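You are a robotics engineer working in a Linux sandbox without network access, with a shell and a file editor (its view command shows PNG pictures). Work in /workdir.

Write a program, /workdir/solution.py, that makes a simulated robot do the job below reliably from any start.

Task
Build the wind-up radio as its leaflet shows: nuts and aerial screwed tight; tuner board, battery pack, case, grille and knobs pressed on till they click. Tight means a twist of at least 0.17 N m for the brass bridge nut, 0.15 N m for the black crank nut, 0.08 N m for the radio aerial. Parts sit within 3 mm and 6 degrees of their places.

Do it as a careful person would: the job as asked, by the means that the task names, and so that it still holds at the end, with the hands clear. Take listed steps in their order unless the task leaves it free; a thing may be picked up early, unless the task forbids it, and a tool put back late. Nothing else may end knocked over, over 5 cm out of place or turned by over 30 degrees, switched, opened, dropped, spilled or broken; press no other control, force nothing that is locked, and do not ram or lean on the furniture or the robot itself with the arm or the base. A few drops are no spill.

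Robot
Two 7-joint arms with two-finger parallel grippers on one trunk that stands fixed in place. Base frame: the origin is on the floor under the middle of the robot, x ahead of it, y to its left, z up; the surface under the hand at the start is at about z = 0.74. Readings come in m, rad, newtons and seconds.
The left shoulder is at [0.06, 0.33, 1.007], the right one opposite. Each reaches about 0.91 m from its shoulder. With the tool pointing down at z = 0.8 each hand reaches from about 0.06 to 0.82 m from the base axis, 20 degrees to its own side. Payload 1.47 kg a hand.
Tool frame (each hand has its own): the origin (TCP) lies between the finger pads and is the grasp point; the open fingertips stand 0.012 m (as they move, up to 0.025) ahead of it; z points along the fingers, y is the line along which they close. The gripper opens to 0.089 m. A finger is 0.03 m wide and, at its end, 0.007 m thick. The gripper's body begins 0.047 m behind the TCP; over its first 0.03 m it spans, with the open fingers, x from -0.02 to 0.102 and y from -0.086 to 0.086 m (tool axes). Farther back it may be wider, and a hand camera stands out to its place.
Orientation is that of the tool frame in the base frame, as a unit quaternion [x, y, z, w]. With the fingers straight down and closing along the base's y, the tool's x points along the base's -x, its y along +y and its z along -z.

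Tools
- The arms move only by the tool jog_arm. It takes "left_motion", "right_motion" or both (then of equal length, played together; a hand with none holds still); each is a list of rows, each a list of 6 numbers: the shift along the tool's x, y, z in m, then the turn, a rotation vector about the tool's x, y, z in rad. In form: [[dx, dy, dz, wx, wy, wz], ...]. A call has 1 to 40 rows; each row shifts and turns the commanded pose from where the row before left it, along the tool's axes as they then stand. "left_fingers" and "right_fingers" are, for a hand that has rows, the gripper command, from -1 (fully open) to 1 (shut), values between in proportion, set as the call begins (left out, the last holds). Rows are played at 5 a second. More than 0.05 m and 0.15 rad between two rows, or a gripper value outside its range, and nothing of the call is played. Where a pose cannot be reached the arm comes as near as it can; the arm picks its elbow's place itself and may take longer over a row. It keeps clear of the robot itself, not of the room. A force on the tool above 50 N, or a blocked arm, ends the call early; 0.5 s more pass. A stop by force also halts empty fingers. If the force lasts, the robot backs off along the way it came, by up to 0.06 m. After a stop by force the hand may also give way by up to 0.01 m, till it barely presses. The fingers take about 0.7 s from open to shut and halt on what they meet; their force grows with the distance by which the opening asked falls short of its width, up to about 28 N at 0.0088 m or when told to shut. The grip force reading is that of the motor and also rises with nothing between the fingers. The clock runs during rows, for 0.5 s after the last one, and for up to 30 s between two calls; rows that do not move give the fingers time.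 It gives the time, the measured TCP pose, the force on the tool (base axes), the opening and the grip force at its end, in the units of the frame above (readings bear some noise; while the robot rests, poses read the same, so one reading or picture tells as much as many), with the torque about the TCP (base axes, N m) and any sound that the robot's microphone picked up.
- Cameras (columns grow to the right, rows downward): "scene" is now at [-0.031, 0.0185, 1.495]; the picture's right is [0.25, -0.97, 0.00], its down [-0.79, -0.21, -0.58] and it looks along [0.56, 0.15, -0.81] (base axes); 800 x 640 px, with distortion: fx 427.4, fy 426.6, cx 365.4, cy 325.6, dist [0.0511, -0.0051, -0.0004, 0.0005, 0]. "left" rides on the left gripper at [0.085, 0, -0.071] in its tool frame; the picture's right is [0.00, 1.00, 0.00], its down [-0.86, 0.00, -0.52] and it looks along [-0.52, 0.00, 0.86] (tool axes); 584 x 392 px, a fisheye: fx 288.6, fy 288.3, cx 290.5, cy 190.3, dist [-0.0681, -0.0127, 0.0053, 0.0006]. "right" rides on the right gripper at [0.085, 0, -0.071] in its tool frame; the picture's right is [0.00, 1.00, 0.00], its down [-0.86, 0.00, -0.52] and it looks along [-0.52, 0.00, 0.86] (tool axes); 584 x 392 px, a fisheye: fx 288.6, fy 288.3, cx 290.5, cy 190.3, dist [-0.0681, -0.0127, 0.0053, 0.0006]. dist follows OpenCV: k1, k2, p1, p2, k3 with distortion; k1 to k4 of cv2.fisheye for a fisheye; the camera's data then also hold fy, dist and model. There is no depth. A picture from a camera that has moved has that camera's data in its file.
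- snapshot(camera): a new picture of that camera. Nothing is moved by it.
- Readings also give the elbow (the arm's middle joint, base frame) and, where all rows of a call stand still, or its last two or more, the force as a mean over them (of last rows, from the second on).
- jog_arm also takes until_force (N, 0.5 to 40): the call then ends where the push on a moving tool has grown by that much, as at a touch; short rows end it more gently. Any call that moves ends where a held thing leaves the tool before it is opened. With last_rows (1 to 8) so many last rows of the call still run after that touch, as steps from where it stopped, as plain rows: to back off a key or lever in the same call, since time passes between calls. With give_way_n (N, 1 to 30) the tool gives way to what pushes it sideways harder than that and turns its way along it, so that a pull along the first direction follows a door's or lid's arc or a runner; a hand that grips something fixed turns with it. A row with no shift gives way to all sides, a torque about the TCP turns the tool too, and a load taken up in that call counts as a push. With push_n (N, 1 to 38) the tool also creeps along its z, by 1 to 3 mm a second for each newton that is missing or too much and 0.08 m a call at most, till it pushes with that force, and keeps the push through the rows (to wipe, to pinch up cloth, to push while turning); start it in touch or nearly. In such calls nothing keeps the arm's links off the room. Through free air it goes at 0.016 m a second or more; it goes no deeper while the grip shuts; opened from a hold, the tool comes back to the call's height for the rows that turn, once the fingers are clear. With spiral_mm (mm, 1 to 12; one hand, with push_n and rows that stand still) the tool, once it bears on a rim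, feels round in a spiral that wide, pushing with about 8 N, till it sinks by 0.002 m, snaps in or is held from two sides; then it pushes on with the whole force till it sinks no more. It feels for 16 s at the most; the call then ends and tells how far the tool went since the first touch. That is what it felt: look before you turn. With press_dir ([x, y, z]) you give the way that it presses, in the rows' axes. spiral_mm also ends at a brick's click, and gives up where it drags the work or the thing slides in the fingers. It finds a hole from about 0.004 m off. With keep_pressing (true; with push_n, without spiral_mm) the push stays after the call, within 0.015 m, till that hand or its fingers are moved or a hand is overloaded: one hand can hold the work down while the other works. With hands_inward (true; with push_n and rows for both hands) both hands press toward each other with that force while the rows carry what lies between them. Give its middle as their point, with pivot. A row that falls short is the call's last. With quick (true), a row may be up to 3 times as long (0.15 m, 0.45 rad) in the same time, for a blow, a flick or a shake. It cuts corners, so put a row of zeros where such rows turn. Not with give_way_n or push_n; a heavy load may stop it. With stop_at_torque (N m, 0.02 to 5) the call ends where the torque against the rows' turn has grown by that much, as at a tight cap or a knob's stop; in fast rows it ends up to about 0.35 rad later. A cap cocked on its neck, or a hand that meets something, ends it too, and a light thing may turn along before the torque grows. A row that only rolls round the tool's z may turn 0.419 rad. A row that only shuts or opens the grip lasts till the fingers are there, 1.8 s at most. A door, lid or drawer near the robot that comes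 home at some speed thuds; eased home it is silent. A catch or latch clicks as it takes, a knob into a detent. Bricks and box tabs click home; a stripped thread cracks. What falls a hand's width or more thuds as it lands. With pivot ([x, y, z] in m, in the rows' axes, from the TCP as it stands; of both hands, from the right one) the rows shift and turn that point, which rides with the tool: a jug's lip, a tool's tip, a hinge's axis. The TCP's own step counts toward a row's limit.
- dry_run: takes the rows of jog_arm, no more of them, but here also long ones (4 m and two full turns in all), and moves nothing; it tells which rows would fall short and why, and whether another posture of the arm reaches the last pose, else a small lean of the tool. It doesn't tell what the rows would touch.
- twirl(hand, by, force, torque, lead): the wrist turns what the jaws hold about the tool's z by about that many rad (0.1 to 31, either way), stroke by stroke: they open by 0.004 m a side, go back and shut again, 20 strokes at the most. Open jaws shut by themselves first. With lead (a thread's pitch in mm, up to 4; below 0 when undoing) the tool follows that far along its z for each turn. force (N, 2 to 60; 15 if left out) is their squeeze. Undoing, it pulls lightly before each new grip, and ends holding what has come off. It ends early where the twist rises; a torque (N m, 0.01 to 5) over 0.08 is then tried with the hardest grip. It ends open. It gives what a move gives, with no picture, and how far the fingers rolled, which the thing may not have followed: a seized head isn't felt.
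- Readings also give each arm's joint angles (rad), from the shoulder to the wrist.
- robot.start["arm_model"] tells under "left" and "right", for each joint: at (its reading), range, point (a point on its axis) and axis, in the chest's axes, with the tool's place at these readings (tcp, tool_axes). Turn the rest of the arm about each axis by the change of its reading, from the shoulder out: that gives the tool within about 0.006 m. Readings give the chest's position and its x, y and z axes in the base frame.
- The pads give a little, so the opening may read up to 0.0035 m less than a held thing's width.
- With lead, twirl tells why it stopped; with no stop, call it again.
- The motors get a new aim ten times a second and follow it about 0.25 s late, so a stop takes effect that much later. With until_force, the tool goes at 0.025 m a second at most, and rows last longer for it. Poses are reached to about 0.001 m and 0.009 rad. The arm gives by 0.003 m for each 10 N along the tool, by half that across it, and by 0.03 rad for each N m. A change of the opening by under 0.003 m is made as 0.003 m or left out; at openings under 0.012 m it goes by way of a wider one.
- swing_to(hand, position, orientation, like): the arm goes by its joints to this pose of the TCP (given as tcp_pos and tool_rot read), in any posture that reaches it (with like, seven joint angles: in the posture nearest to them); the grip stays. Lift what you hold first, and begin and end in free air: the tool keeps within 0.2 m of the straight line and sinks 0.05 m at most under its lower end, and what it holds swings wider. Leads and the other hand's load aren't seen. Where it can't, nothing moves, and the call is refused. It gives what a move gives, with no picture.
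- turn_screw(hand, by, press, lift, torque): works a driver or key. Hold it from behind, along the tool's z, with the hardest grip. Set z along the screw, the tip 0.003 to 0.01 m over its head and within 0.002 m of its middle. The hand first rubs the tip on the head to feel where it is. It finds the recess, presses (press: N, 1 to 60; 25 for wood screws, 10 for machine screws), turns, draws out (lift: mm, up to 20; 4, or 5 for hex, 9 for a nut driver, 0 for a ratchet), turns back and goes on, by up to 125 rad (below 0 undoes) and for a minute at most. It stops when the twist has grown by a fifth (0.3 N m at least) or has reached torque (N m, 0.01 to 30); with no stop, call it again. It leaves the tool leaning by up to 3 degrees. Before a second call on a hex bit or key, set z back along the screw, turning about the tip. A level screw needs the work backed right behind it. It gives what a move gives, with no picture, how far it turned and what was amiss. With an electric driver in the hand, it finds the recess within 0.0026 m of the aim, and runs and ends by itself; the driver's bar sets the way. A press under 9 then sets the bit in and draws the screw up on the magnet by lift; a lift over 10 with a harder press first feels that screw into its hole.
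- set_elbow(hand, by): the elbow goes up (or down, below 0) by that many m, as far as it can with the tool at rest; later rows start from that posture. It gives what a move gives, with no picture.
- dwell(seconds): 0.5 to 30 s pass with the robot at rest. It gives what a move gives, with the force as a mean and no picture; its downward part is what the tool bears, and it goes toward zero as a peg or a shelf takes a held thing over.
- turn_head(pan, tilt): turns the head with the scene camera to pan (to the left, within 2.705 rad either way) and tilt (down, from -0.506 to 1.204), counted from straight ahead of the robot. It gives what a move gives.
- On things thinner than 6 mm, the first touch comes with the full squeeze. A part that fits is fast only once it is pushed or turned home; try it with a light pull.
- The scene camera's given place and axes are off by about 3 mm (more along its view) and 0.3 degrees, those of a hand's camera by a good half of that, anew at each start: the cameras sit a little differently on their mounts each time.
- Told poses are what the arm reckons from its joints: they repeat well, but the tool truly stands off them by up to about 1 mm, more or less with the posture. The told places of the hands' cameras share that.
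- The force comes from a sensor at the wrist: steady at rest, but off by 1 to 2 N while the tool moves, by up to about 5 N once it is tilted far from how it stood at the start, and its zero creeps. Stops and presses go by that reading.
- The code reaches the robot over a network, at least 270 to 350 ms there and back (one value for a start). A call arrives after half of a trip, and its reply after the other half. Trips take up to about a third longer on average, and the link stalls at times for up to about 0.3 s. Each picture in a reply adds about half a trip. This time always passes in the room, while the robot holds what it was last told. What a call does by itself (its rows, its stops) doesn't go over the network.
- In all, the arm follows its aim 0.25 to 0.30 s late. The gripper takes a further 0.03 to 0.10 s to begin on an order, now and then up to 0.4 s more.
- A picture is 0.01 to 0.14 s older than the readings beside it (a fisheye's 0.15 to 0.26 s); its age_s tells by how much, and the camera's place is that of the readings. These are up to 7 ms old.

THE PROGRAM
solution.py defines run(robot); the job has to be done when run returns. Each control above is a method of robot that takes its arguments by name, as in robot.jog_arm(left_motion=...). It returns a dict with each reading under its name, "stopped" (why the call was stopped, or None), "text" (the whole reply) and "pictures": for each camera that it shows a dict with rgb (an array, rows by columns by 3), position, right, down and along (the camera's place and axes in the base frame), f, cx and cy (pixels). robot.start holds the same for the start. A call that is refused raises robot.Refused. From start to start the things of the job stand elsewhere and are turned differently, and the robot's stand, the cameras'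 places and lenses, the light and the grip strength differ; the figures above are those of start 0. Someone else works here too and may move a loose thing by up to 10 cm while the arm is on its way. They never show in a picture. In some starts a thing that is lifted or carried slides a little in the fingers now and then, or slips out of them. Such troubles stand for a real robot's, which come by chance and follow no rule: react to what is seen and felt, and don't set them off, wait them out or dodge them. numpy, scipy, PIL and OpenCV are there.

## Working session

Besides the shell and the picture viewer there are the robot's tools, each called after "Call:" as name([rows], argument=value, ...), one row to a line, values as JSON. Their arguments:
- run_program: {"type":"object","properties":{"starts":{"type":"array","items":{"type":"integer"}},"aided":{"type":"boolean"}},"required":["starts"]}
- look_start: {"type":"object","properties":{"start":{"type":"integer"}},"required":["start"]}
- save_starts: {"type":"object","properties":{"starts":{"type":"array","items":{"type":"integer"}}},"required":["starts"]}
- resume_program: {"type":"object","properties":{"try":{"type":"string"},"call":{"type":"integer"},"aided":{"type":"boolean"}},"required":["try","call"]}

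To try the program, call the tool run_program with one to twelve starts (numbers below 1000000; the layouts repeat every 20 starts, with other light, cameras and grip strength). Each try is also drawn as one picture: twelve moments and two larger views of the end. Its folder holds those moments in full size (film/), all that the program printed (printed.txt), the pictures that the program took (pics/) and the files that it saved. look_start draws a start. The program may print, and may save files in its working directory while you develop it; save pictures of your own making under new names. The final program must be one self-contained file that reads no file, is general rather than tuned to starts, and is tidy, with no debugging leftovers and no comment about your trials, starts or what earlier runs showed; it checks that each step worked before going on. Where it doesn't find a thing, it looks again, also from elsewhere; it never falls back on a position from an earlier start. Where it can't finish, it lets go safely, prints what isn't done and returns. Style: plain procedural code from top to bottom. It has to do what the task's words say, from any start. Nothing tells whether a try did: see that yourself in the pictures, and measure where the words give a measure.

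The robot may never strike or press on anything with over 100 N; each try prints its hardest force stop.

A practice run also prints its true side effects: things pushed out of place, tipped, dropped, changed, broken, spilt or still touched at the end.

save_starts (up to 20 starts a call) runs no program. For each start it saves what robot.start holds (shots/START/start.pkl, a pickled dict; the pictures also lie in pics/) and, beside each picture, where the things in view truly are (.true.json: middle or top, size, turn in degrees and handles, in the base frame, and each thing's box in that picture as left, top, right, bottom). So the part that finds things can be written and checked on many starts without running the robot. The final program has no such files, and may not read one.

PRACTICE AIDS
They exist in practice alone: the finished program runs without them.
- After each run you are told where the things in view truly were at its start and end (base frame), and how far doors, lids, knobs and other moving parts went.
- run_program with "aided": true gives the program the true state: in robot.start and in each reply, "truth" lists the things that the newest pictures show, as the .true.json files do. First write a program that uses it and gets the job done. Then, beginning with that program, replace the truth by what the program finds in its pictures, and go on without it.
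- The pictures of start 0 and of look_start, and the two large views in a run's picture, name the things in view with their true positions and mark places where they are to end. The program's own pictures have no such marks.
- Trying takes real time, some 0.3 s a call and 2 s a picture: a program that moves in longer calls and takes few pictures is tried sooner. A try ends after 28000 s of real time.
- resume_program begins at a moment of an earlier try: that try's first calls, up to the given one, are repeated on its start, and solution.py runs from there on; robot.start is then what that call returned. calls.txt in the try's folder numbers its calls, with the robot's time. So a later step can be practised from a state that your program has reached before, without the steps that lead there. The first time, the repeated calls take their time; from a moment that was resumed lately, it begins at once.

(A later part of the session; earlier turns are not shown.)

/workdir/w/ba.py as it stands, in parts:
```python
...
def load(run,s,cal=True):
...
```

```bash
cd /workdir; cat w/devrun.py w/hooks.py w/exp.py w/show.py w/lib.py solution.py
```

```text
import os
os.environ['OMP_NUM_THREADS']=os.environ['OPENBLAS_NUM_THREADS']='1'
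import sys,traceback
exec(compile(open('/workdir/w/lib.py').read(),'lib','exec'))
cv2.setNumThreads(1)
REAL=sys.stdout
D=SimpleNamespace(n=0,t=0,views=0,job=None,cpu=0,last=None)
def log(*a): print('%4d %6.1f'%(D.n,D.t),*a,flush=True)
def say(*a): log('##',*a); print(*a,file=REAL,flush=True)
class Proxy:
    def __init__(s,r): s.r=r; s.start=r.start; s.Refused=r.Refused
    def __getattr__(s,name):
        def call(**k):
            try: r=getattr(s.r,name)(**k)
            except s.r.Refused as e: D.n+=1; log('REFUSED',name,e); raise
            D.n+=1; D.t=r.get('t',D.t); D.last=r
            h=k.get('hand') or ('left' if 'left_motion' in k else 'right' if 'right_motion' in k else None)
            ex=[l for l in r['text'].split('\n') if l.strip() and not l.startswith(('left_','right_','t:','chest','head pan')) and 'joints allow' not in l]
            ex=[l.replace("the force on the tool changed by as much as was asked; the commanded pose now lies on the row's line, as far along as the tool got",'touch') for l in ex]
            if name not in('snapshot','dwell'):
                a={x:(len(y) if 'motion' in x else np.round(y,3)) for x,y in k.items() if x not in('hand','position','orientation','like')}
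                log(' .',name,h,' '.join(f'{x.replace(h+"_","") if h else x}={y}' for x,y in a.items()),*([(np.array(r[h+'_tcp_pos'])*1e3).round(1),'F',r[h+'_force'],'Tz',r[h+'_ft_torque'][2],'w%.1f'%(r[h+'_grip_width']*1e3)] if h else []),' | '.join(ex)[:400])
            return r
        return call
def dump(job,name):
    pickle.dump((D.n,{k:v for k,v in vars(job).items() if k not in('robot',)}|{'reading':{k:v for k,v in job.reading.items() if k!='pictures'}}),open(name+'.pkl','wb')); log('saved',name)
def restore(robot,path):
    n,d=pickle.load(open(path,'rb')); job=SimpleNamespace(**d); job.robot=robot; D.n=n; return job
def wrap(name,before=None,after=None):
    f=globals()[name]
    def g(*a,**k):
        c=before(*a,**k) if before else None
        try: r=f(*a,**k)
        except Trouble as e:
            if after: after(c,e,*a,**k)
            raise
        if after: after(c,r,*a,**k)
        return r
    globals()[name]=g
def keep(view,tag,**info):
    D.views+=1; v={k:x for k,x in vars(view).items() if k in('axes','tool','eye','dist','focus','centre','width','screens')}; v['rgb']=(view.rgb*255).round().astype(np.uint8)
    os.makedirs('v',exist_ok=True); pickle.dump((v,info),open(f'v/{D.n:04d}_{tag}.pkl','wb'))
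def brief(t): return '%s%s tilt%.0f c%.1f s%.2f%s'%(t.kind,(middle(t.kind,t.pose)*1e3).round(),np.degrees(tilt(t.pose)),t.colour,t.share,'' if t.sure else '?')
def diff(a,b): e=inverse(a)@b; return '%s %s'%((e[:3,3]*1e3).round(1),np.degrees(rotvec(e)).round(1))
def lean(T): return round(np.degrees(np.arctan2(T[2,0],-T[2,2])))
def gdesc(kind,n):
    g=grips(kind); P=g.poses[n]; w=g.widths[n]; tip=carry(P,[0,0,tip_reach(w)])*1e3
    return 'w%.0f th%.0f tip%s'%(w*1e3,np.degrees(np.arctan2(P[2,0],-P[2,2])),tip.round())
exec(compile(open('/workdir/w/hooks.py').read(),'hooks','exec'))
def run(robot):
    sys.stdout=open('log.txt','w')
    try:
        exec(compile(open('/workdir/w/exp.py').read(),'exp','exec'),globals()); experiment(Proxy(robot))
    except BaseException: say(traceback.format_exc()[-900:])
    finally: log('cpu %.0f'%time.process_time()); sys.stdout=REAL
def _plan(c,r,job,t,st,*a):
    if isinstance(r,Trouble): return log('plan failed',brief(t))
    h,n,P,L=r; G=grips(t.kind).poses[n]; log('plan',brief(t),h,gdesc(t.kind,n),'pick',lean(P@G),*(['put',lean(L@G),'tilt%.0f'%np.degrees(tilt(L)),L[:2,3]] if L is not None else []),'%.0fs'%(time.process_time()-c))
wrap('plan',lambda *a:time.process_time(),_plan)
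def _conf(c,r,job,t,v): log('confirm',brief(t),((middle(t.kind,t.pose)-middle(t.kind,c))*1e3).round(1)); keep(v,'pick',kind=t.kind,before=c,after=t.pose,screens=screens_near(job,t))
wrap('confirm',lambda job,t,v:t.pose,_conf)
def _load(c,r,job,v): t=job.held; log('load',t.kind,'%.2f'%t.share,((carry(t.in_hand,MIDDLES[t.kind])-carry(c,MIDDLES[t.kind]))*1e3).round(1),np.degrees(rotvec(t.in_hand@inverse(c))).round(1)); v.load=(t.kind,c,t.in_hand)
wrap('sight_load',lambda job,v:job.held.in_hand,_load)
def _radio(c,r,job,v,*a): log('radio','%.2f'%job.chassis.share,diff(c,r) if not isinstance(r,Trouble) else r); keep(v,'radio',solids=assembly(job),before=c,after=r,load=getattr(v,'load',None))
wrap('sight_radio',lambda job,v,*a:job.chassis.pose,_radio)
def _rec(c,r,job,views,*a):
    log('recognised',*[brief(t)+';' for t in job.things[c:]],'missing',missing(job))
    for i,v in enumerate(views): keep(v,f'look{i}',things=[(t.kind,t.pose) for t in job.things],new=c)
wrap('recognise',lambda job,*a:len(job.things),_rec)
wrap('examine',lambda job,p,r:log('examine',p,r))
def pic(job,hand,tag):
    v=photograph(job,hand); keep(v,tag); return v
def done(job,t,st): t.step=st; place_radio(job,job.chassis.pose)
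def experiment(robot):
    job=new_job(robot)
    views=survey(job); find_furnishings(job,views); log(job.offsets,job.wall,*map(brief,job.things)); find_parts(job,views); del views
    for i in (1,9,10,11,12,13,14,15,16,17,18):
      st=STEPS[i]
      try:
        dump(job,f's{i}'); fetch(job,st); t=job.held; hand=t.hand; dump(job,f'h{i}')
        h=put_in(job,st); say(st.kind,'height %.1f'%(h*1e3))
        if st.finish=='press':
            for f in (10,16,22,30):
                act(job,'jog_arm',**{hand+'_motion':[[0]*6]*5},push_n=f,press_dir=(-tool(job,hand)[2,:3]).tolist()); log('h',height_over(job,st.place)*1e3)
            move(job,hand,raised(tool(job,hand),.008))
        if st.finish=='screw':
            if tool(job,hand)[2,2]<-.99:
                job.held=None
                for k in range(3):
                    act(job,'twirl',hand=hand,by=25,lead=1.0,torque=.11 if i==17 else .2)
                    if job.reading['stopped']: break
                job.held=t; log('h',height_over(job,st.place)*1e3); job.held=None
        pic(job,hand,f'end{i}'); job.held=None; here=tool(job,hand); set_fingers(job,hand,t.width+2*GAP); t.pose=here@t.in_hand; move(job,hand,backed(here,stand_off(t,here)),.015)
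        done(job,t,st); sight_radio(job,photograph(job,hand))
      except Trouble as e:
        say(st.kind,'TROUBLE',e)
        if job.held: return
    dump(job,'end')
from lib import *
import fnmatch
def loadv(f):
    v,info=pickle.load(open(f,'rb')); v=SimpleNamespace(**v); v.rgb=v.rgb.astype(np.float32)/255; return v,info
def draw(v,items,centre=None,half=None,size=480,gamma=.7,dots=True):
    im=(255*np.clip(v.rgb,0,1)**gamma).astype(np.uint8)
    if centre is None: x0=y0=0; z=size/im.shape[1]; W,H=size,int(im.shape[0]*z)
    else:
        c=pixels(v,centre); h=half/length(centre-v.eye)*v.focus[0]; z=size/2/h; x0,y0=c-h; W=H=size
    im=cv2.warpAffine(im,np.array([[z,0,-x0*z],[0,z,-y0*z]],float),(W,H),flags=cv2.INTER_CUBIC)
    cols=[(255,0,255),(0,255,255),(255,255,0),(0,255,0)]
    for i,(solids,pose) in enumerate(items if dots else []):
        pts,_=edges(solids,.0018,carry(inverse(pose),v.eye)); pts=carry(pose,pts)
        pts=pts[unhidden(v,pts,[*items,v.screens[0]])]
        for p in pixels(v,pts): cv2.circle(im,(int((p[0]-x0)*z*16),int((p[1]-y0)*z*16)),10,cols[i%4],-1,cv2.LINE_AA,4)
    return im
def tile(ims,cols,out):
    H=max(i.shape[0] for i in ims); W=max(i.shape[1] for i in ims); rows=-(-len(ims)//cols); S=np.zeros((rows*H,cols*W,3),np.uint8)
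    for k,i in enumerate(ims): S[k//cols*H:k//cols*H+i.shape[0],k%cols*W:k%cols*W+i.shape[1]]=i
    Image.fromarray(S).save(out)
if __name__=='__main__':
    run=sys.argv[1]; opt=dict(a.split('=') for a in sys.argv[2:] if '=' in a); ims=[]; size=int(opt.get('size',440)); half=float(opt.get('half',45))*MM; dots=opt.get('dots','1')=='1'
    for pat in [a for a in sys.argv[2:] if '=' not in a]:
        for f in sorted(glob.glob(f'/workdir/runs/{run}/v/{pat}*.pkl')):
            v,i=loadv(f); c=None
            if 'solids' in i:
                items=[(i['solids'],i['after'] if not isinstance(i['after'],Exception) else i['before'])]
                if i['load']: k,_,h=i['load']; items.append((SHAPES[k],v.tool@h)); c=carry(v.tool@h,[0,0,0.003])
            elif 'things' in i: items=[(SHAPES[k],P) for k,P in i['things'] if length(P[:2,3]-v.eye[:2])<.35]
            elif 'kind' in i: items=[(SHAPES[i['kind']],i['after'])]; c=middle(i['kind'],i['after'])
            else: items=[]
            im=draw(v,items,c if half else None,half,size,dots=dots); cv2.putText(im,os.path.basename(f)[:-4],(4,14),0,.5,(255,255,255),1); ims.append(im)
    tile(ims,int(opt.get('cols',3)),'a.png')
import glob,sys,os,pickle,json,time
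for _f in sorted(glob.glob('/workdir/w/src/*.py')): exec(compile(open(_f).read(),_f,'exec'))
from PIL import Image
from geo import sheet
np.set_printoptions(precision=2,suppress=True,linewidth=170)
def shotview(x,off=np.zeros(3),own=True):
    v=make_view(x['pic'],x['w'],off); v.told=frame(*x['tool']); v.tag=x['tag']; v.name=x['name']; v.hand=x.get('hand'); v.width=x['w']; return v
def truth(s):
    return json.load(open(f'/workdir/shots/{s%20}/pics/000_scene.true.json'))['things']
KIND={'radio chassis':'chassis','spring drum':'drum','cream gear':'cream gear','red gear':'red gear','small dynamo':'dynamo','white spacer':'spacer','blue gear bridge':'bridge','small loudspeaker':'speaker','yellow crank':'crank','brass bridge nut':'brass nut','tuner board':'tuner','green battery pack':'battery','teal radio case':'case','speaker grille':'grille'}
def truepose(t):
    k=KIND[t['name']]; R=rot([0,0,np.radians(t['yaw'])]); return k,frame(np.array(t['centre'])-R@MIDDLES[k],R)
def overlay(v,items,z=3,pad=12,gamma=.7,crop=True,size=None):
    im=(255*np.clip(v.rgb,0,1)**gamma).astype(np.uint8); P=[]
    for solids,pose in items:
        pts,_=edges(solids,.0015,carry(inverse(pose),v.eye)); pts=carry(pose,pts)
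        pts=pts[unhidden(v,pts,[(solids,pose)])]; P.append(pixels(v,pts))
    P=np.concatenate(P) if P else np.zeros((0,2)); x0=y0=0
    if crop and len(P):
        c=(P.min(0)+P.max(0))/2; h=(P.max(0)-P.min(0))/2+pad
        if size: h=h.max()*np.ones(2); z=size/2/h[0]
        x0,y0=c-h; W,H=(2*h*z).astype(int)
    else: W,H=int(im.shape[1]*z),int(im.shape[0]*z)
    im=cv2.warpAffine(im,np.array([[z,0,-x0*z],[0,z,-y0*z]],float),(int(W),int(H)),flags=cv2.INTER_CUBIC)
    for p in P: cv2.circle(im,(int((p[0]-x0)*z*16),int((p[1]-y0)*z*16)),12,(255,0,255),-1,cv2.LINE_AA,4)
    return im
import sys
sys.path.insert(0, '/workdir/w')
from devrun import run
```

```bash
cd /workdir; f(){ cut -c1-300 | awk '{$1="";print}' | sed 's/jog_arm //; s/motion=/m/; s/press_dir=\[[^]]*\]//' ; }; sed -n '11,80p' runs/011_start12/log.txt | f | cut -c1-230; for s in 1 6; do echo == $s; grep -E "##|snap|twirl|spiral|isn't|couldn|no way|plan |met some|didn't|elsewhere|slipped" runs/011_start$s/log.txt | f | cut -c1-200; done
```

```text
 46.4 . swing_to right [593.4 -29.4 995.6] F [-0.2, 0.1, 0.3] Tz -0.02 w88.8
 50.2 . swing_to right [333.2 -29.7 995.6] F [-0.3, 0.6, 0.1] Tz -0.06 w88.8
 51.7 {'left': array([ 0., 0., -0.]), 'right': array([-0., 0., -0.])} -0.559 leaflet[885. 186. 879.] tilt60 c2.1 s0.50? rack[ 614. -154. 754.] tilt0 c1.5 s0.51? case[718. 554. 779.] tilt0 c2.1 s0.58? chassis[621. 204. 796.] tilt0 
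 51.7 recognised grille[411. 469. 746.] tilt0 c2.2 s0.85?; bridge[ 541. -125. 769.] tilt0 c2.1 s0.55?; cream gear[ 361. -167. 757.] tilt0 c2.3 s0.66?; speaker[ 655. -338. 764.] tilt0 c1.8 s0.59?; tuner[429. 264. 749.] tilt109 c1.7
 51.7 examine [ 0.38 -0.1 0.76] 0.05
 83.9 . swing_to right [366. -96.7 852.3] F [-0.2, -0.2, 0.3] Tz 0.0 w88.8
 90.3 . swing_to right [369.6 -96.2 852.8] F [-0.3, -0.1, -0.2] Tz -0.01 w88.8
 95.2 . swing_to right [384.8 -81.4 852.5] F [-0.2, 0.1, -0.2] Tz 0.01 w88.8
 96.5 recognised dynamo[385. -98. 756.] tilt0 c1.5 s0.45?; missing []
 96.5 saved s1
 96.5 examine [ 0.51 -0.31 0.79] 0.05
 101.5 . swing_to right [ 512.9 -296.5 883.4] F [-0.3, 0.1, -0.2] Tz 0.01 w88.8
 108.8 . swing_to right [ 505.5 -325.5 883.2] F [-0.1, 0.0, 0.1] Tz -0.02 w88.8
 113.5 . swing_to right [ 526.5 -320.1 882.8] F [-0.2, 0.1, 0.2] Tz 0.0 w88.8
 114.8 recognised drum[ 514. -313. 787.] tilt22 c1.9 s0.51?; missing []
 114.8 plan drum[ 514. -313. 787.] tilt22 c1.9 s0.51 right w16 th20 tip[-3. 0. 54.] pick -2 3s
 121.5 . right m1 fingers=0.414 [ 526.4 -320.1 882.9] F [-0.2, 0.2, 0.3] Tz -0.01 w25.6
 122.6 . right m1 [ 526.2 -320.3 893.6] F [0.0, 0.4, 0.1] Tz 0.0 w25.6
 125.5 . swing_to right [ 509.3 -321.7 894.1] F [-0.2, 0.3, -0.3] Tz -0.01 w25.6
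 126.7 . right m1 [ 510.1 -321.1 864.2] F [-0.5, 0.1, 0.1] Tz -0.02 w25.6
 128.0 confirm drum[ 514. -314. 787.] tilt22 c1.9 s0.64 [-0.3 -1. 0. ]
 129.8 . right m1 [ 509.4 -322.3 858.2] F [-0.2, 0.0, 0.0] Tz -0.01 w25.6
 132.4 . right m5 until_force=5.0 [ 509.9 -321.7 823.1] F [-0.1, 0.4, -0.1] Tz -0.01 w25.6
 133.9 . right m1 fingers=1.0 [ 509.8 -321.7 823.6] F [-0.2, -0.9, 0.2] Tz -0.03 w16.1
 135.6 . right m3 [ 509.8 -321.8 848.4] F [-0.2, 0.3, -1.6] Tz -0.01 w16.1
 135.6 saved h1
 142.2 . right m28 [560.8 178.4 952.8] F [-0.3, -0.1, -1.5] Tz -0.03 w16.1
 143.6 load drum 0.41 [-0.2 -0.1 0. ] [ 0. -0.5 0. ]
 143.6 radio 0.68 [1.1 0.2 0.1] [-0. 0. 0.2]
 145.4 . right m2 [560.5 179.3 933.9] F [-0.2, 0.2, -0.9] Tz -0.03 w16.1
 146.8 load drum 0.39 [-0.1 0.1 0. ] [-0. -0. -0.]
 146.8 radio 0.65 [-0. -0.5 0.1] [-0. 0. 0.]
 148.7 . right m1 [561.8 179. 929.7] F [-0.7, 0.2, -1.8] Tz -0.06 w16.1
 150.4 . right m4 until_force=4.0 [561.9 179.8 923.4] F [-0.1, 0.0, -1.6] Tz -0.04 w16.1
 155.9 . right m8 until_force=5.0 [562.9 179.8 829.9] F [-0.2, -0.2, 0.2] Tz -0.04 w16.1 stopped in row 8 (right hand): touch
 157.8 . right m3 until_force=5.0 [562.4 179.7 829.9] F [0.2, 0.2, 0.5] Tz -0.04 w16.1 stopped in row 3 (right hand): touch
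 157.8 ## drum height 1.2
 161.0 . right m1 fingers=0.414 [562.5 179.7 829.9] F [-0.1, 0.0, 0.0] Tz -0.03 w26.4
 162.4 . right m3 [553.5 167.9 867.9] F [0.1, 0.3, 0.0] Tz -0.03 w26.4
 163.9 radio 0.63 [ 0.1 -0. 0.2] [-0. 0. 0.1]
 163.9 saved s9
 163.9 examine [0.41 0.02 0.75] 0.05
 166.2 . right m1 fingers=-1.0 [553.8 167.7 867.9] F [-0.1, 0.2, -0.1] Tz -0.04 w88.8
 168.4 . swing_to right [395.4 5.8 845.9] F [-0.1, 0.0, -0.1] Tz -0.01 w88.8
 174.0 . swing_to right [405.7 7.5 846.8] F [0.3, 0.3, -0.2] Tz -0.01 w88.8
 181.6 . swing_to right [390.6 22.3 846.6] F [0.3, 0.2, 0.0] Tz -0.03 w88.8
 183.0 recognised battery[406. 22. 748.] tilt88 c2.0 s0.45?; missing []
 [2172.63 2152.81]
 183.0 plan battery[406. 22. 748.] tilt88 c2.0 s0.45 left w28 th-30 tip[-10. 0. 27.] pick 58 1s
 187.1 . left m1 fingers=0.144 [ 200. 600.2 1120.4] F [-0.1, -0.1, 0.4] Tz -0.02 w37.6
 193.6 . swing_to right [ 330. -309.7 1380.3] F [-0.4, 0.0, -0.3] Tz -0.04 w88.8
 198.4 . swing_to left [360.5 6.4 816.8] F [0.1, -1.7, -0.6] Tz 0.18 w37.6
 199.4 . left m1 [358.8 5.4 785.6] F [-0.2, -2.1, -0.5] Tz 0.22 w37.6
 200.8 confirm battery[407. 21. 748.] tilt88 c2.3 s0.53 [ 1.2 -0.5 -0. ]
 202.5 . left m1 [365.2 7.3 783.6] F [0.0, -1.9, -0.5] Tz 0.2 w37.6
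 204.8 . left m4 until_force=5.0 [386.3 14.4 770.7] F [0.0, -1.8, -0.6] Tz 0.19 w37.6
 206.1 . left m1 fingers=1.0 [386.1 14.1 771. ] F [-0.1, -1.9, -0.3] Tz 0.18 w29.5
 207.6 . left m3 [385.8 14.8 795.7] F [-0.1, -1.8, -1.1] Tz 0.18 w29.5
 207.6 saved h9
 208.8 . left m1 [385.6 14.7 825.8] F [0.4, -1.6, -0.9] Tz 0.17 w29.5
 208.8 REFUSED swing_to it found no way there; nothing moved
 208.8 ## battery TROUBLE the hand found no way
 208.8 cpu 46
== 1
 181.6 plan drum[ 683. -385. 780.] tilt0 c1.6 s0.55 right w16 th0 tip[ 0. 0. 57.] pick 0 3s
 221.5 ## drum height 3.7
 263.7 plan battery[301. 175. 747.] tilt90 c2.2 s0.56 right w28 th-30 tip[-10. 0. 37.] pick 60 1s
 295.9 ## battery height 6.1
 299.5 . right m5 push_n=16  [485. -20.7 809.1] F [-2.7, -2.5, 8.8] Tz -0.01 w28.8 heard: snap
 334.5 plan failed tuner[380. 174. 749.] tilt109 c1.5 s0.62
 way was found to take the tuner
 334.5 plan failed tuner[380. 174. 749.] tilt109 c1.5 s0.62
 way was found to take the tuner
 334.5 plan failed tuner[380. 174. 749.] tilt109 c1.5 s0.62
 way was found to take the tuner
 334.5 plan failed tuner[380. 174. 749.] tilt109 c1.5 s0.62
 way was found to take the tuner
 334.5 plan failed tuner[380. 174. 749.] tilt109 c1.5 s0.62
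 way was found to take the tuner
 334.5 plan failed tuner[380. 174. 749.] tilt109 c1.5 s0.62
 way was found to take the tuner
 334.5 plan failed tuner[380. 174. 749.] tilt109 c1.5 s0.62
 way was found to take the tuner
 334.5 plan failed tuner[380. 174. 749.] tilt109 c1.5 s0.62
 way was found to take the tuner
 334.5 plan failed tuner[380. 174. 749.] tilt109 c1.5 s0.62
 way was found to take the tuner
 334.5 plan failed tuner[380. 174. 749.] tilt109 c1.5 s0.62
 way was found to take the tuner
 334.5 plan failed tuner[380. 174. 749.] tilt109 c1.5 s0.62
 way was found to take the tuner
 334.5 plan failed tuner[380. 174. 749.] tilt109 c1.5 s0.62
 way was found to take the tuner
 334.5 ## tuner TROUBLE the tuner couldn't be taken
 334.5 plan speaker[ 358. -327. 764.] tilt0 c1.9 s0.72 right w56 th0 tip[ 0. 0. 36.] pick 0 2s
 410.2 . right m3 push_n=8 spiral_mm=3  [482.9 111.6 807.8] F [-0.6, 8.1, 4.4] Tz 0.05 w54.9 the right tool went since the first touch: [-0.0035, -0.0059, -0.0008]
 411.4 ## speaker height -0.4
 417.5 plan case[465. 309. 779.] tilt0 c2.2 s0.72 left w20 th0 tip[ 0. 16. 64.] pick 0 0s
 450.5 ## case height 2.7
 455.9 . left m5 push_n=22  [535.2 47.3 841.2] F [-8.6, 4.7, 18.6] Tz 0.11 w20.7 heard: snap
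 465.1 plan knob[330. 76. 748.] tilt0 c2.1 s0.80 left w25 th0 tip[0. 0. 5.] pick 0 3s
 494.6 ## knob height -0.8
 509.2 plan knob[691. 201. 748.] tilt0 c2.2 s0.78 left w25 th0 tip[0. 0. 1.] pick 0 2s
 542.5 ## knob height -1.4
 557.1 plan grille[407. 463. 746.] tilt0 c2.3 s0.87 left w58 th0 tip[0. 0. 2.] pick 0 1s
 586.0 ## grille height 1.9
 593.3 . left m5 push_n=30  [483.5 114.3 836.7] F [-11.7, 5.2, 29.1] Tz 0.04 w57.6 heard: snap
 600.6 plan crank[385. -0. 753.] tilt0 c1.8 s0.78 right w67 th0 tip[22. 11. 1.] pick 0 0s
 634.8 . right m3 push_n=8 spiral_mm=3  [565.3 75.9 851.2] F [-0.5, -0.4, 0.3] Tz -0.01 w67.2 the right tool went since the first touch: [-0.0004, -0.0005, -0.0179] | stopped in row 3 (right hand): it
 636.6 ## crank height 0.6
 642.3 plan aerial[ 616. -385. 798.] tilt0 c0.8 s0.41 right w6 th0 tip[ 0. 0. 49.] pick 0 9s
 681.2 ## aerial height 5.4
 740.9 . twirl right by=25 lead=1.0 torque=0.11 [565.9 -49.7 890.2] F [-0.5, -0.5, 0.5] Tz -0.01 w12.9 fingers rolled: 20.071 | strokes: 7
 800.8 . twirl right by=25 lead=1.0 torque=0.11 [564.4 -52.6 889.4] F [-0.2, -0.9, 0.2] Tz -0.02 w12.9 fingers rolled: 15.359 | strokes: 6
 863.5 . twirl right by=25 lead=1.0 torque=0.11 [566.2 -48.9 889.7] F [-0.4, -0.3, 0.0] Tz -0.02 w12.9 fingers rolled: 15.708 | strokes: 6
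 870.0 plan black nut[357. -71. 748.] tilt0 c1.1 s0.90 left w25 th0 tip[0. 0. 4.] pick 0 0s
 901.0 ## black nut height 6.2
 964.1 . twirl left by=25 lead=1.0 torque=0.2 [553.5 96.9 872.2] F [0.0, 0.1, 0.2] Tz 0.03 w37.5 fingers rolled: 20.769 | strokes: 7
 1024.6 . twirl left by=25 lead=1.0 torque=0.2 [554.2 96.7 869.3] F [0.1, 0.4, 0.1] Tz 0.02 w37.5 fingers rolled: 15.708 | strokes: 6
 1046.7 . twirl left by=25 lead=1.0 torque=0.2 [553.8 96.9 869.1] F [0.0, 0.2, 0.3] Tz 0.02 w37.2 fingers rolled: 1.1 | strokes: 3 | stopped: the twist at the wrist rose to the torque asked for
== 6
 108.1 plan drum[ 581. -210. 794.] tilt0 c1.2 s0.63 right w16 th0 tip[ 0. 0. 57.] pick 0 4s
 144.8 ## drum height 1.5
 168.3 plan battery[305. -24. 747.] tilt90 c2.2 s0.40 left w28 th50 tip[-6. 0. 25.] pick -40 1s
 213.4 ## battery height 1.9
 219.2 . left m5 push_n=22  [589.1 71.9 790. ] F [-6.9, 3.9, 22.6] Tz 0.2 w28.8 heard: snap
 229.4 plan tuner[312. 100. 771.] tilt0 c1.2 s0.75 right w52 th0 tip[ 0. 4. 23.] pick 0 0s
 272.5 ## tuner height 1.7
 278.4 . right m5 push_n=22  [547.4 46.1 807.6] F [-9.8, -7.7, 21.3] Tz -0.01 w52.0 heard: snap
 288.8 plan speaker[ 580. -461. 764.] tilt0 c1.6 s0.50 right w56 th0 tip[ 0. 0. 36.] pick 0 2s
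 327.2 ## speaker height 0.9
 333.3 plan case[543. 324. 779.] tilt0 c2.1 s0.73 left w20 th0 tip[ 0. 16. 64.] pick 0 0s
 365.9 ## case height 1.7
 373.7 . left m5 push_n=30  [502.6 69.8 841. ] F [-12.6, 6.2, 27.1] Tz -0.1 w20.8 heard: snap
 381.8 plan knob[314. 374. 748.] tilt0 c2.1 s0.83 left w25 th0 tip[0. 0. 1.] pick 0 2s
 415.5 ## knob height 1.5
 421.4 . left m5 push_n=22  [530.8 31.3 840.7] F [-9.3, 6.7, 21.8] Tz 0.01 w24.8 heard: snap
 431.6 plan knob[279. 321. 748.] tilt0 c1.9 s0.81 right w25 th0 tip[0. 0. 1.] pick 0 2s
 476.9 . right m3 push_n=8 spiral_mm=3  [564.6 59.3 843.4] F [0.3, -0.2, 0.7] Tz 0.01 w24.4 the right tool went since the first touch: [-0.0012, -0.0018, 0.0003] | stopped in row 3 (right hand): it sa
 478.5 ## knob height 1.2
 484.5 . right m5 push_n=22  [565.6 59.8 841.2] F [-10.2, -7.3, 20.6] Tz 0.02 w24.4 heard: snap
 494.0 plan grille[322. 476. 746.] tilt0 c2.2 s0.87 left w58 th0 tip[0. 0. 2.] pick 0 2s
 538.5 ## grille height 0.7
 554.2 plan crank[302. 250. 754.] tilt0 c1.4 s0.81 right w24 th0 tip[11. 0. 2.] pick 0 0s
 588.9 ## crank height 0.5
 595.4 plan aerial[ 567. -354. 798.] tilt0 c0.7 s0.60 right w6 th10 tip[-2. 0. 49.] pick 10 8s
 639.0 ## aerial height 5.3
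 645.7 plan black nut[ 750. -195. 748.] tilt0 c1.4 s0.74 right w25 th0 tip[0. 0. 4.] pick 0 0s
 680.3 ## black nut height 6.3
 740.2 . twirl right by=25 lead=1.0 torque=0.2 [451.3 54.2 873.6] F [-0.7, 0.1, 0.2] Tz 0.0 w38.0 fingers rolled: 16.755 | strokes: 6
 800.0 . twirl right by=25 lead=1.0 torque=0.2 [450.8 53.8 870.3] F [0.0, 0.1, -0.1] Tz 0.0 w37.6 fingers rolled: 15.708 | strokes: 6
 834.4 . twirl right by=25 lead=1.0 torque=0.2 [450. 53.8 869.3] F [-0.2, 0.2, -0.2] Tz 0.0 w37.6 fingers rolled: 4.957 | strokes: 4 | stopped: the twist at the wrist rose to the torque asked for
```

View /workdir/w/leaf.png

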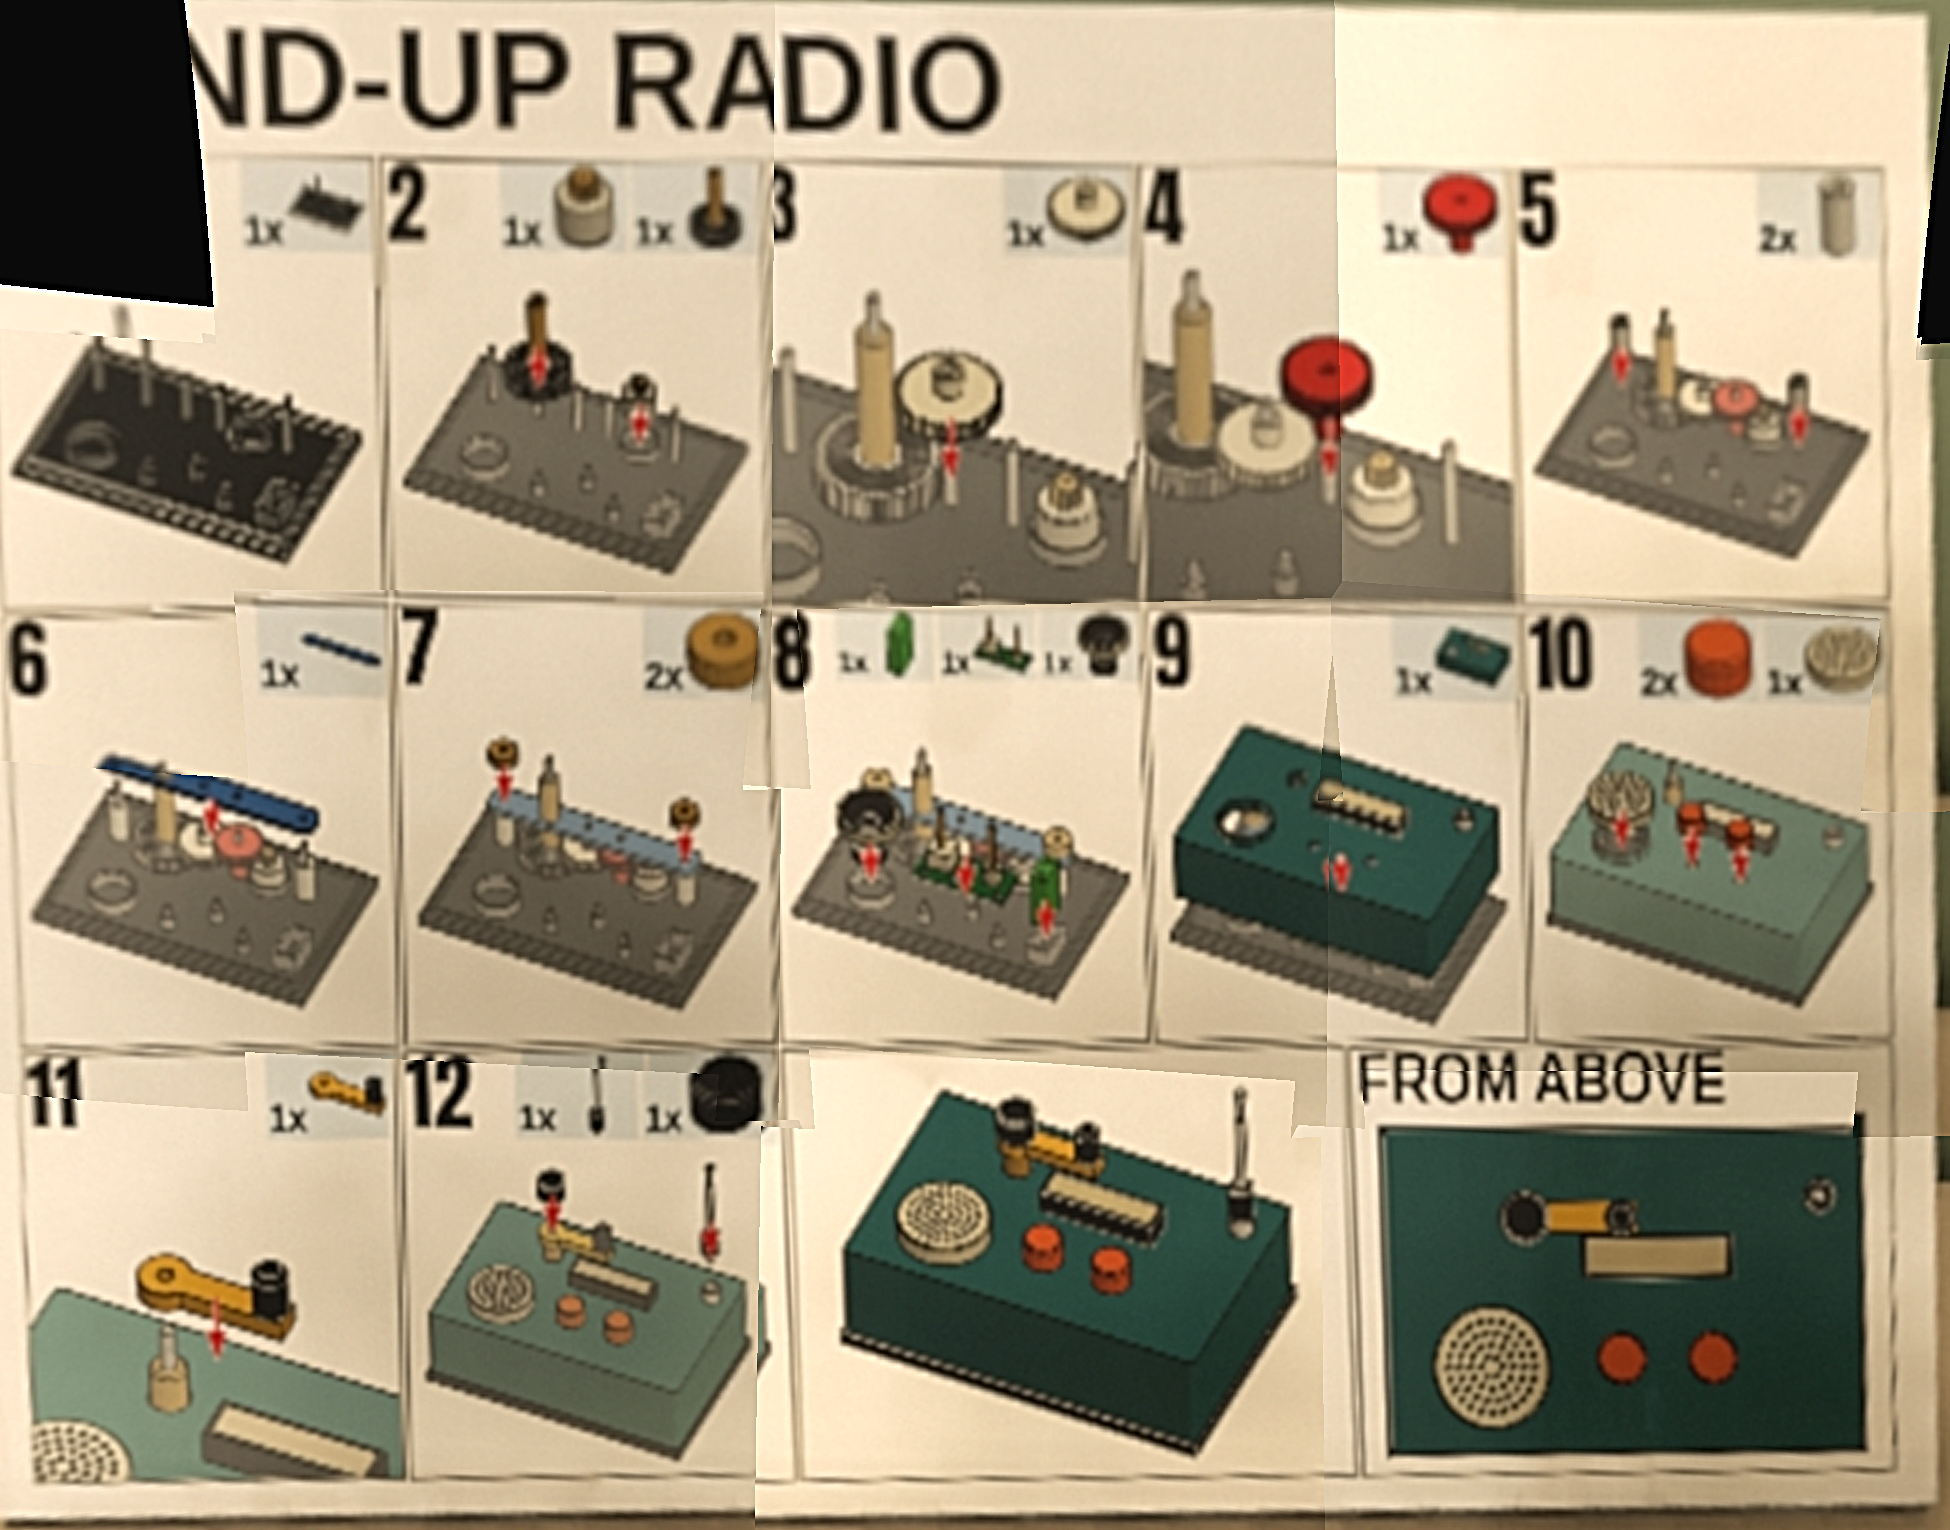

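```bash
cd /workdir; f(){ cut -c1-300 | sed 's/jog_arm //; s/motion=/m/; s/press_dir=\[[^]]*\]//' ; }; grep -A22 "saved h15" runs/011_start6/log.txt | f | cut -c1-200; grep -A18 "saved h9" runs/011_start1/log.txt | f | cut -c1-200; ls runs/011_start12 runs/011_start12/v runs/011_start12/film; grep -o "spacer[^;]*;" runs/011_start12/log.txt; python3 -c "
import json
for t in json.load(open('shots/12/pics/000_scene.true.json'))['things']: print(t['name'],t.get('centre'),t.get('size'))"
```

```text
 270  515.8 saved h15
 271  525.1  . left m40 [452.7  67.  893.7] F [-0.1, 0.0, -0.1] Tz 0.0 w57.6 
 272  527.9  . left m9 [477.9 -12.5 869.3] F [-0.1, -0.3, -0.1] Tz 0.0 w57.6 
 274  529.3 load grille 0.52 [-0.5 -0.  -0.4] [-0.  -0.5 -0. ]
 274  529.3 radio 0.53 [ 1.1 -1.6 -0. ] [ 0.  -0.1 -0.1]
 275  531.5  . left m2 [480.9 -12.8 849.9] F [0.1, -0.3, 0.2] Tz 0.0 w57.6 
 277  532.9 load grille 0.53 [-0.1  0.1  0.1] [-0. -0. -0.]
 277  532.9 radio 0.46 [ 0.5 -0.4 -0. ] [-0. -0.  0.]
 278  534.8  . left m1 [480.8 -13.9 848.1] F [0.3, -0.1, -0.2] Tz 0.0 w57.6 
 279  536.5  . left m4 until_force=4.0 [480.9 -13.8 839.2] F [-0.6, 0.1, 2.6] Tz 0.0 w57.6 
 280  538.5  . left m3 until_force=5.0 [480.8 -13.7 839. ] F [-0.1, -0.1, 1.1] Tz 0.01 w57.6 stopped in row 3 (left hand): touch
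 280  538.5 ## grille height 0.7
 281  540.4  . left m5 push_n=10  [480.9 -14.  838.8] F [-2.0, 2.7, 9.2] Tz 0.0 w57.6 
 281  540.4 h 0.5493860148278601
 282  542.3  . left m5 push_n=16  [481.  -14.1 838.7] F [-4.1, 4.7, 14.8] Tz -0.01 w57.6 
 282  542.3 h 0.4493860148278711
 283  544.2  . left m5 push_n=22  [481.4 -14.  836.9] F [-6.9, 7.6, 21.4] Tz 0.01 w57.6 
 283  544.2 h -1.351217217172504
 284  546.2  . left m5 push_n=30  [481.4 -14.1 836.8] F [-10.2, 10.7, 29.2] Tz 0.02 w57.6 
 284  546.2 h -1.4491607764656607
 285  547.3  . left m1 [481.4 -14.  837. ] F [-3.9, 4.6, 14.6] Tz 0.0 w57.6 
 288  551.4  . left m1 fingers=-0.527 [481.2 -13.7 837.2] F [-0.1, -0.4, -0.2] Tz 0.0 w67.7 
 289  552.9  . left m2 [481.2 -13.9 855.8] F [0.3, -0.2, -0.4] Tz 0.0 w67.7 
 139  281.9 saved h9
 140  287.0  . right m18 [485.  -22.9 851.3] F [-0.5, -0.3, -0.3] Tz 0.04 w28.8 
 142  288.3 load battery 0.42 [-2.1  0.1 -0.5] [ 0.  -0.  -0.1]
 142  288.3 radio 0.42 [0.1 0.5 0.3] [-0.  -0.1  0.3]
 143  290.0  . right m2 [484.5 -21.9 826.4] F [-0.6, -0.5, -0.2] Tz 0.05 w28.8 
 144  291.6  . right m4 until_force=4.0 [484.7 -20.9 820.9] F [-0.6, 1.1, 1.2] Tz 0.06 w28.8 
 145  293.0  . right m4 until_force=5.0 [484.9 -21.  817. ] F [-0.1, 0.9, -3.3] Tz 0.04 w28.8 stopped in row 2 (right hand): touch
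 146  294.5  . right m4 until_force=5.0 [484.7 -21.1 815.4] F [-1.1, -0.5, 0.2] Tz 0.04 w28.8 stopped in row 3 (right hand): touch
 147  295.9  . right m4 until_force=5.0 [484.7 -21.1 815. ] F [-0.7, -0.5, -0.5] Tz 0.03 w28.8 stopped in row 3 (right hand): touch
 147  295.9 ## battery height 6.1
 148  297.7  . right m5 push_n=10  [485.  -20.5 813.8] F [-2.6, -1.3, 9.2] Tz 0.0 w28.8 
 148  297.7 h 5.10803758849111
 149  299.5  . right m5 push_n=16  [485.  -20.7 809.1] F [-2.7, -2.5, 8.8] Tz -0.01 w28.8 heard: snap
 149  299.5 h 0.43913596837198354
 150  301.4  . right m5 push_n=22  [485.1 -20.1 808.6] F [-5.8, -4.9, 21.4] Tz -0.05 w28.8 
 150  301.4 h 0.11434229124386228
 151  303.2  . right m5 push_n=30  [485.2 -19.8 808.5] F [-7.9, -6.6, 29.2] Tz -0.08 w28.8 
 151  303.2 h 0.118986514636054
 152  304.2  . right m1 [485.2 -20.3 808.8] F [-4.7, -3.1, 14.2] Tz 0.03 w28.8 
runs/011_start12:
calls.txt
film
film.png
h1.pkl
h9.pkl
log.txt
pics
printed.txt
s1.pkl
s9.pkl
solution.py
v

runs/011_start12/film:
00_0s.png
01_14s.png
02_26s.png
03_48s.png
04_90s.png
05_103s.png
06_115s.png
07_128s.png
08_144s.png
09_174s.png
10_194s.png
11_209s.png

runs/011_start12/v:
0028_look0.pkl
0028_look1.pkl
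0028_look2.pkl
0028_look3.pkl
0028_look4.pkl
0028_look5.pkl
0028_look6.pkl
0028_look7.pkl
0037_look0.pkl
0037_look1.pkl
0037_look2.pkl
0046_look0.pkl
0046_look1.pkl
0046_look2.pkl
0052_pick.pkl
0059_radio.pkl
0062_radio.pkl
0068_end1.pkl
0072_radio.pkl
0082_look0.pkl
0082_look1.pkl
0082_look2.pkl
0088_pick.pkl
spacer[446. -68. 758.] tilt0 c1.3 s0.82?;
spacer[ 717. -195.  758.] tilt0 c1.5 s0.65?;
radio chassis [0.623, 0.204, 0.796] [0.242, 0.154, 0.112]
spring drum [0.514, -0.313, 0.787] [0.052, 0.052, 0.08]
cream gear [0.362, -0.168, 0.757] [0.043, 0.043, 0.034]
red gear [0.766, -0.251, 0.757] [0.038, 0.038, 0.033]
small dynamo [0.386, -0.098, 0.756] [0.028, 0.028, 0.032]
white spacer [0.447, -0.069, 0.757] [0.015, 0.015, 0.035]
white spacer [0.718, -0.197, 0.757] [0.015, 0.015, 0.035]
blue gear bridge [0.542, -0.126, 0.769] [0.19, 0.026, 0.006]
small loudspeaker [0.655, -0.339, 0.764] [0.055, 0.055, 0.048]
yellow crank [0.446, 0.128, 0.755] [0.067, 0.022, 0.03]
brass bridge nut [0.725, 0.028, 0.747] [0.023, 0.023, 0.014]
brass bridge nut [0.486, -0.222, 0.747] [0.023, 0.023, 0.014]
tuner board [0.431, 0.265, 0.749] [0.084, 0.038, 0.062]
green battery pack [0.406, 0.022, 0.747] [0.015, 0.029, 0.05]
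teal radio case [0.718, 0.556, 0.779] [0.238, 0.15, 0.078]
speaker grille [0.412, 0.47, 0.747] [0.058, 0.058, 0.013]
```

```bash
cd /workdir/w; python3 show.py 011_start12 0037_look 0046_look0 0082_look 0088_pick half=0 size=520 cols=3
```

```text
(no output)
```

View /workdir/w/a.png

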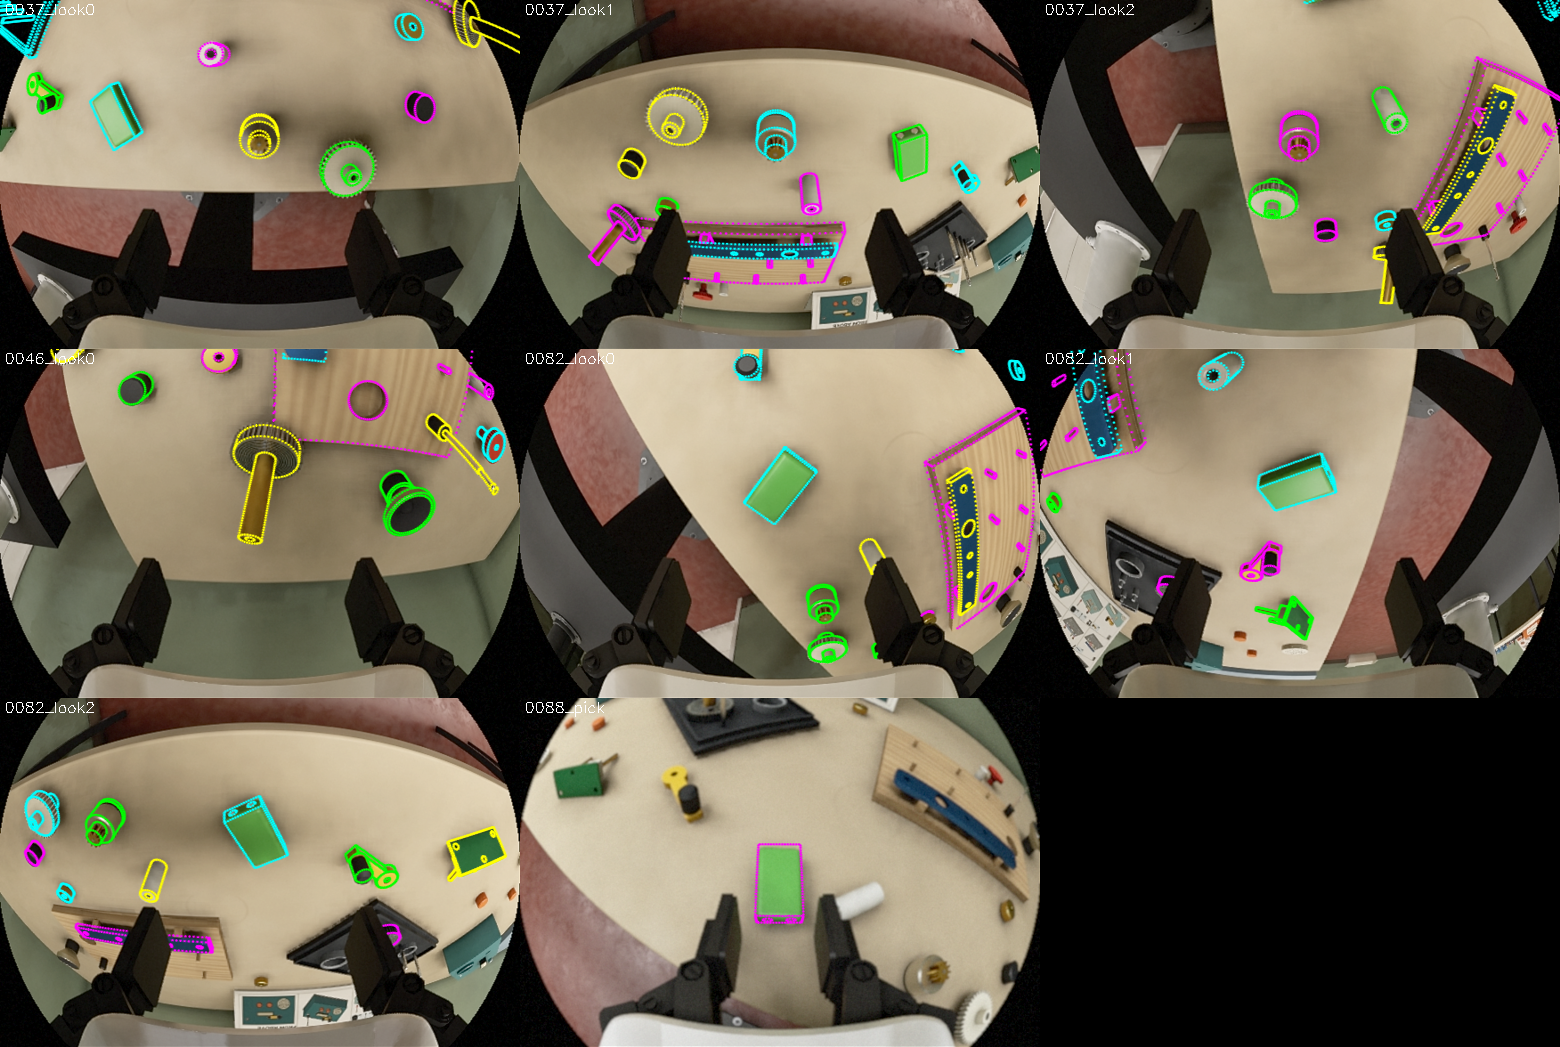

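```bash
cd /workdir/w; python3 -c "
from PIL import Image
ims=[Image.open(f'../runs/011_start12/film/{n}.png') for n in ('09_174s','10_194s','11_209s')]
print(ims[0].size)
W,H=ims[0].size
S=Image.new('RGB',(W*2,H))
for i,m in enumerate(ims[1:]): S.paste(m,(W*i,0))
S.save('a.png')"; grep -n "" ../runs/011_start12/calls.txt | sed -n '80,95p' | cut -c1-400
```

```text
(640, 400)
80:80 181.6 s swing_to
81:81 183.0 s dwell
82:82 183.3 s snapshot
83:83 187.1 s jog_arm
84:84 193.6 s swing_to
85:85 198.4 s swing_to
86:86 199.4 s jog_arm
87:87 200.8 s dwell
88:88 201.2 s snapshot
89:89 202.5 s jog_arm
90:90 204.8 s jog_arm
91:91 206.1 s jog_arm
92:92 207.6 s jog_arm
93:93 208.8 s jog_arm
```

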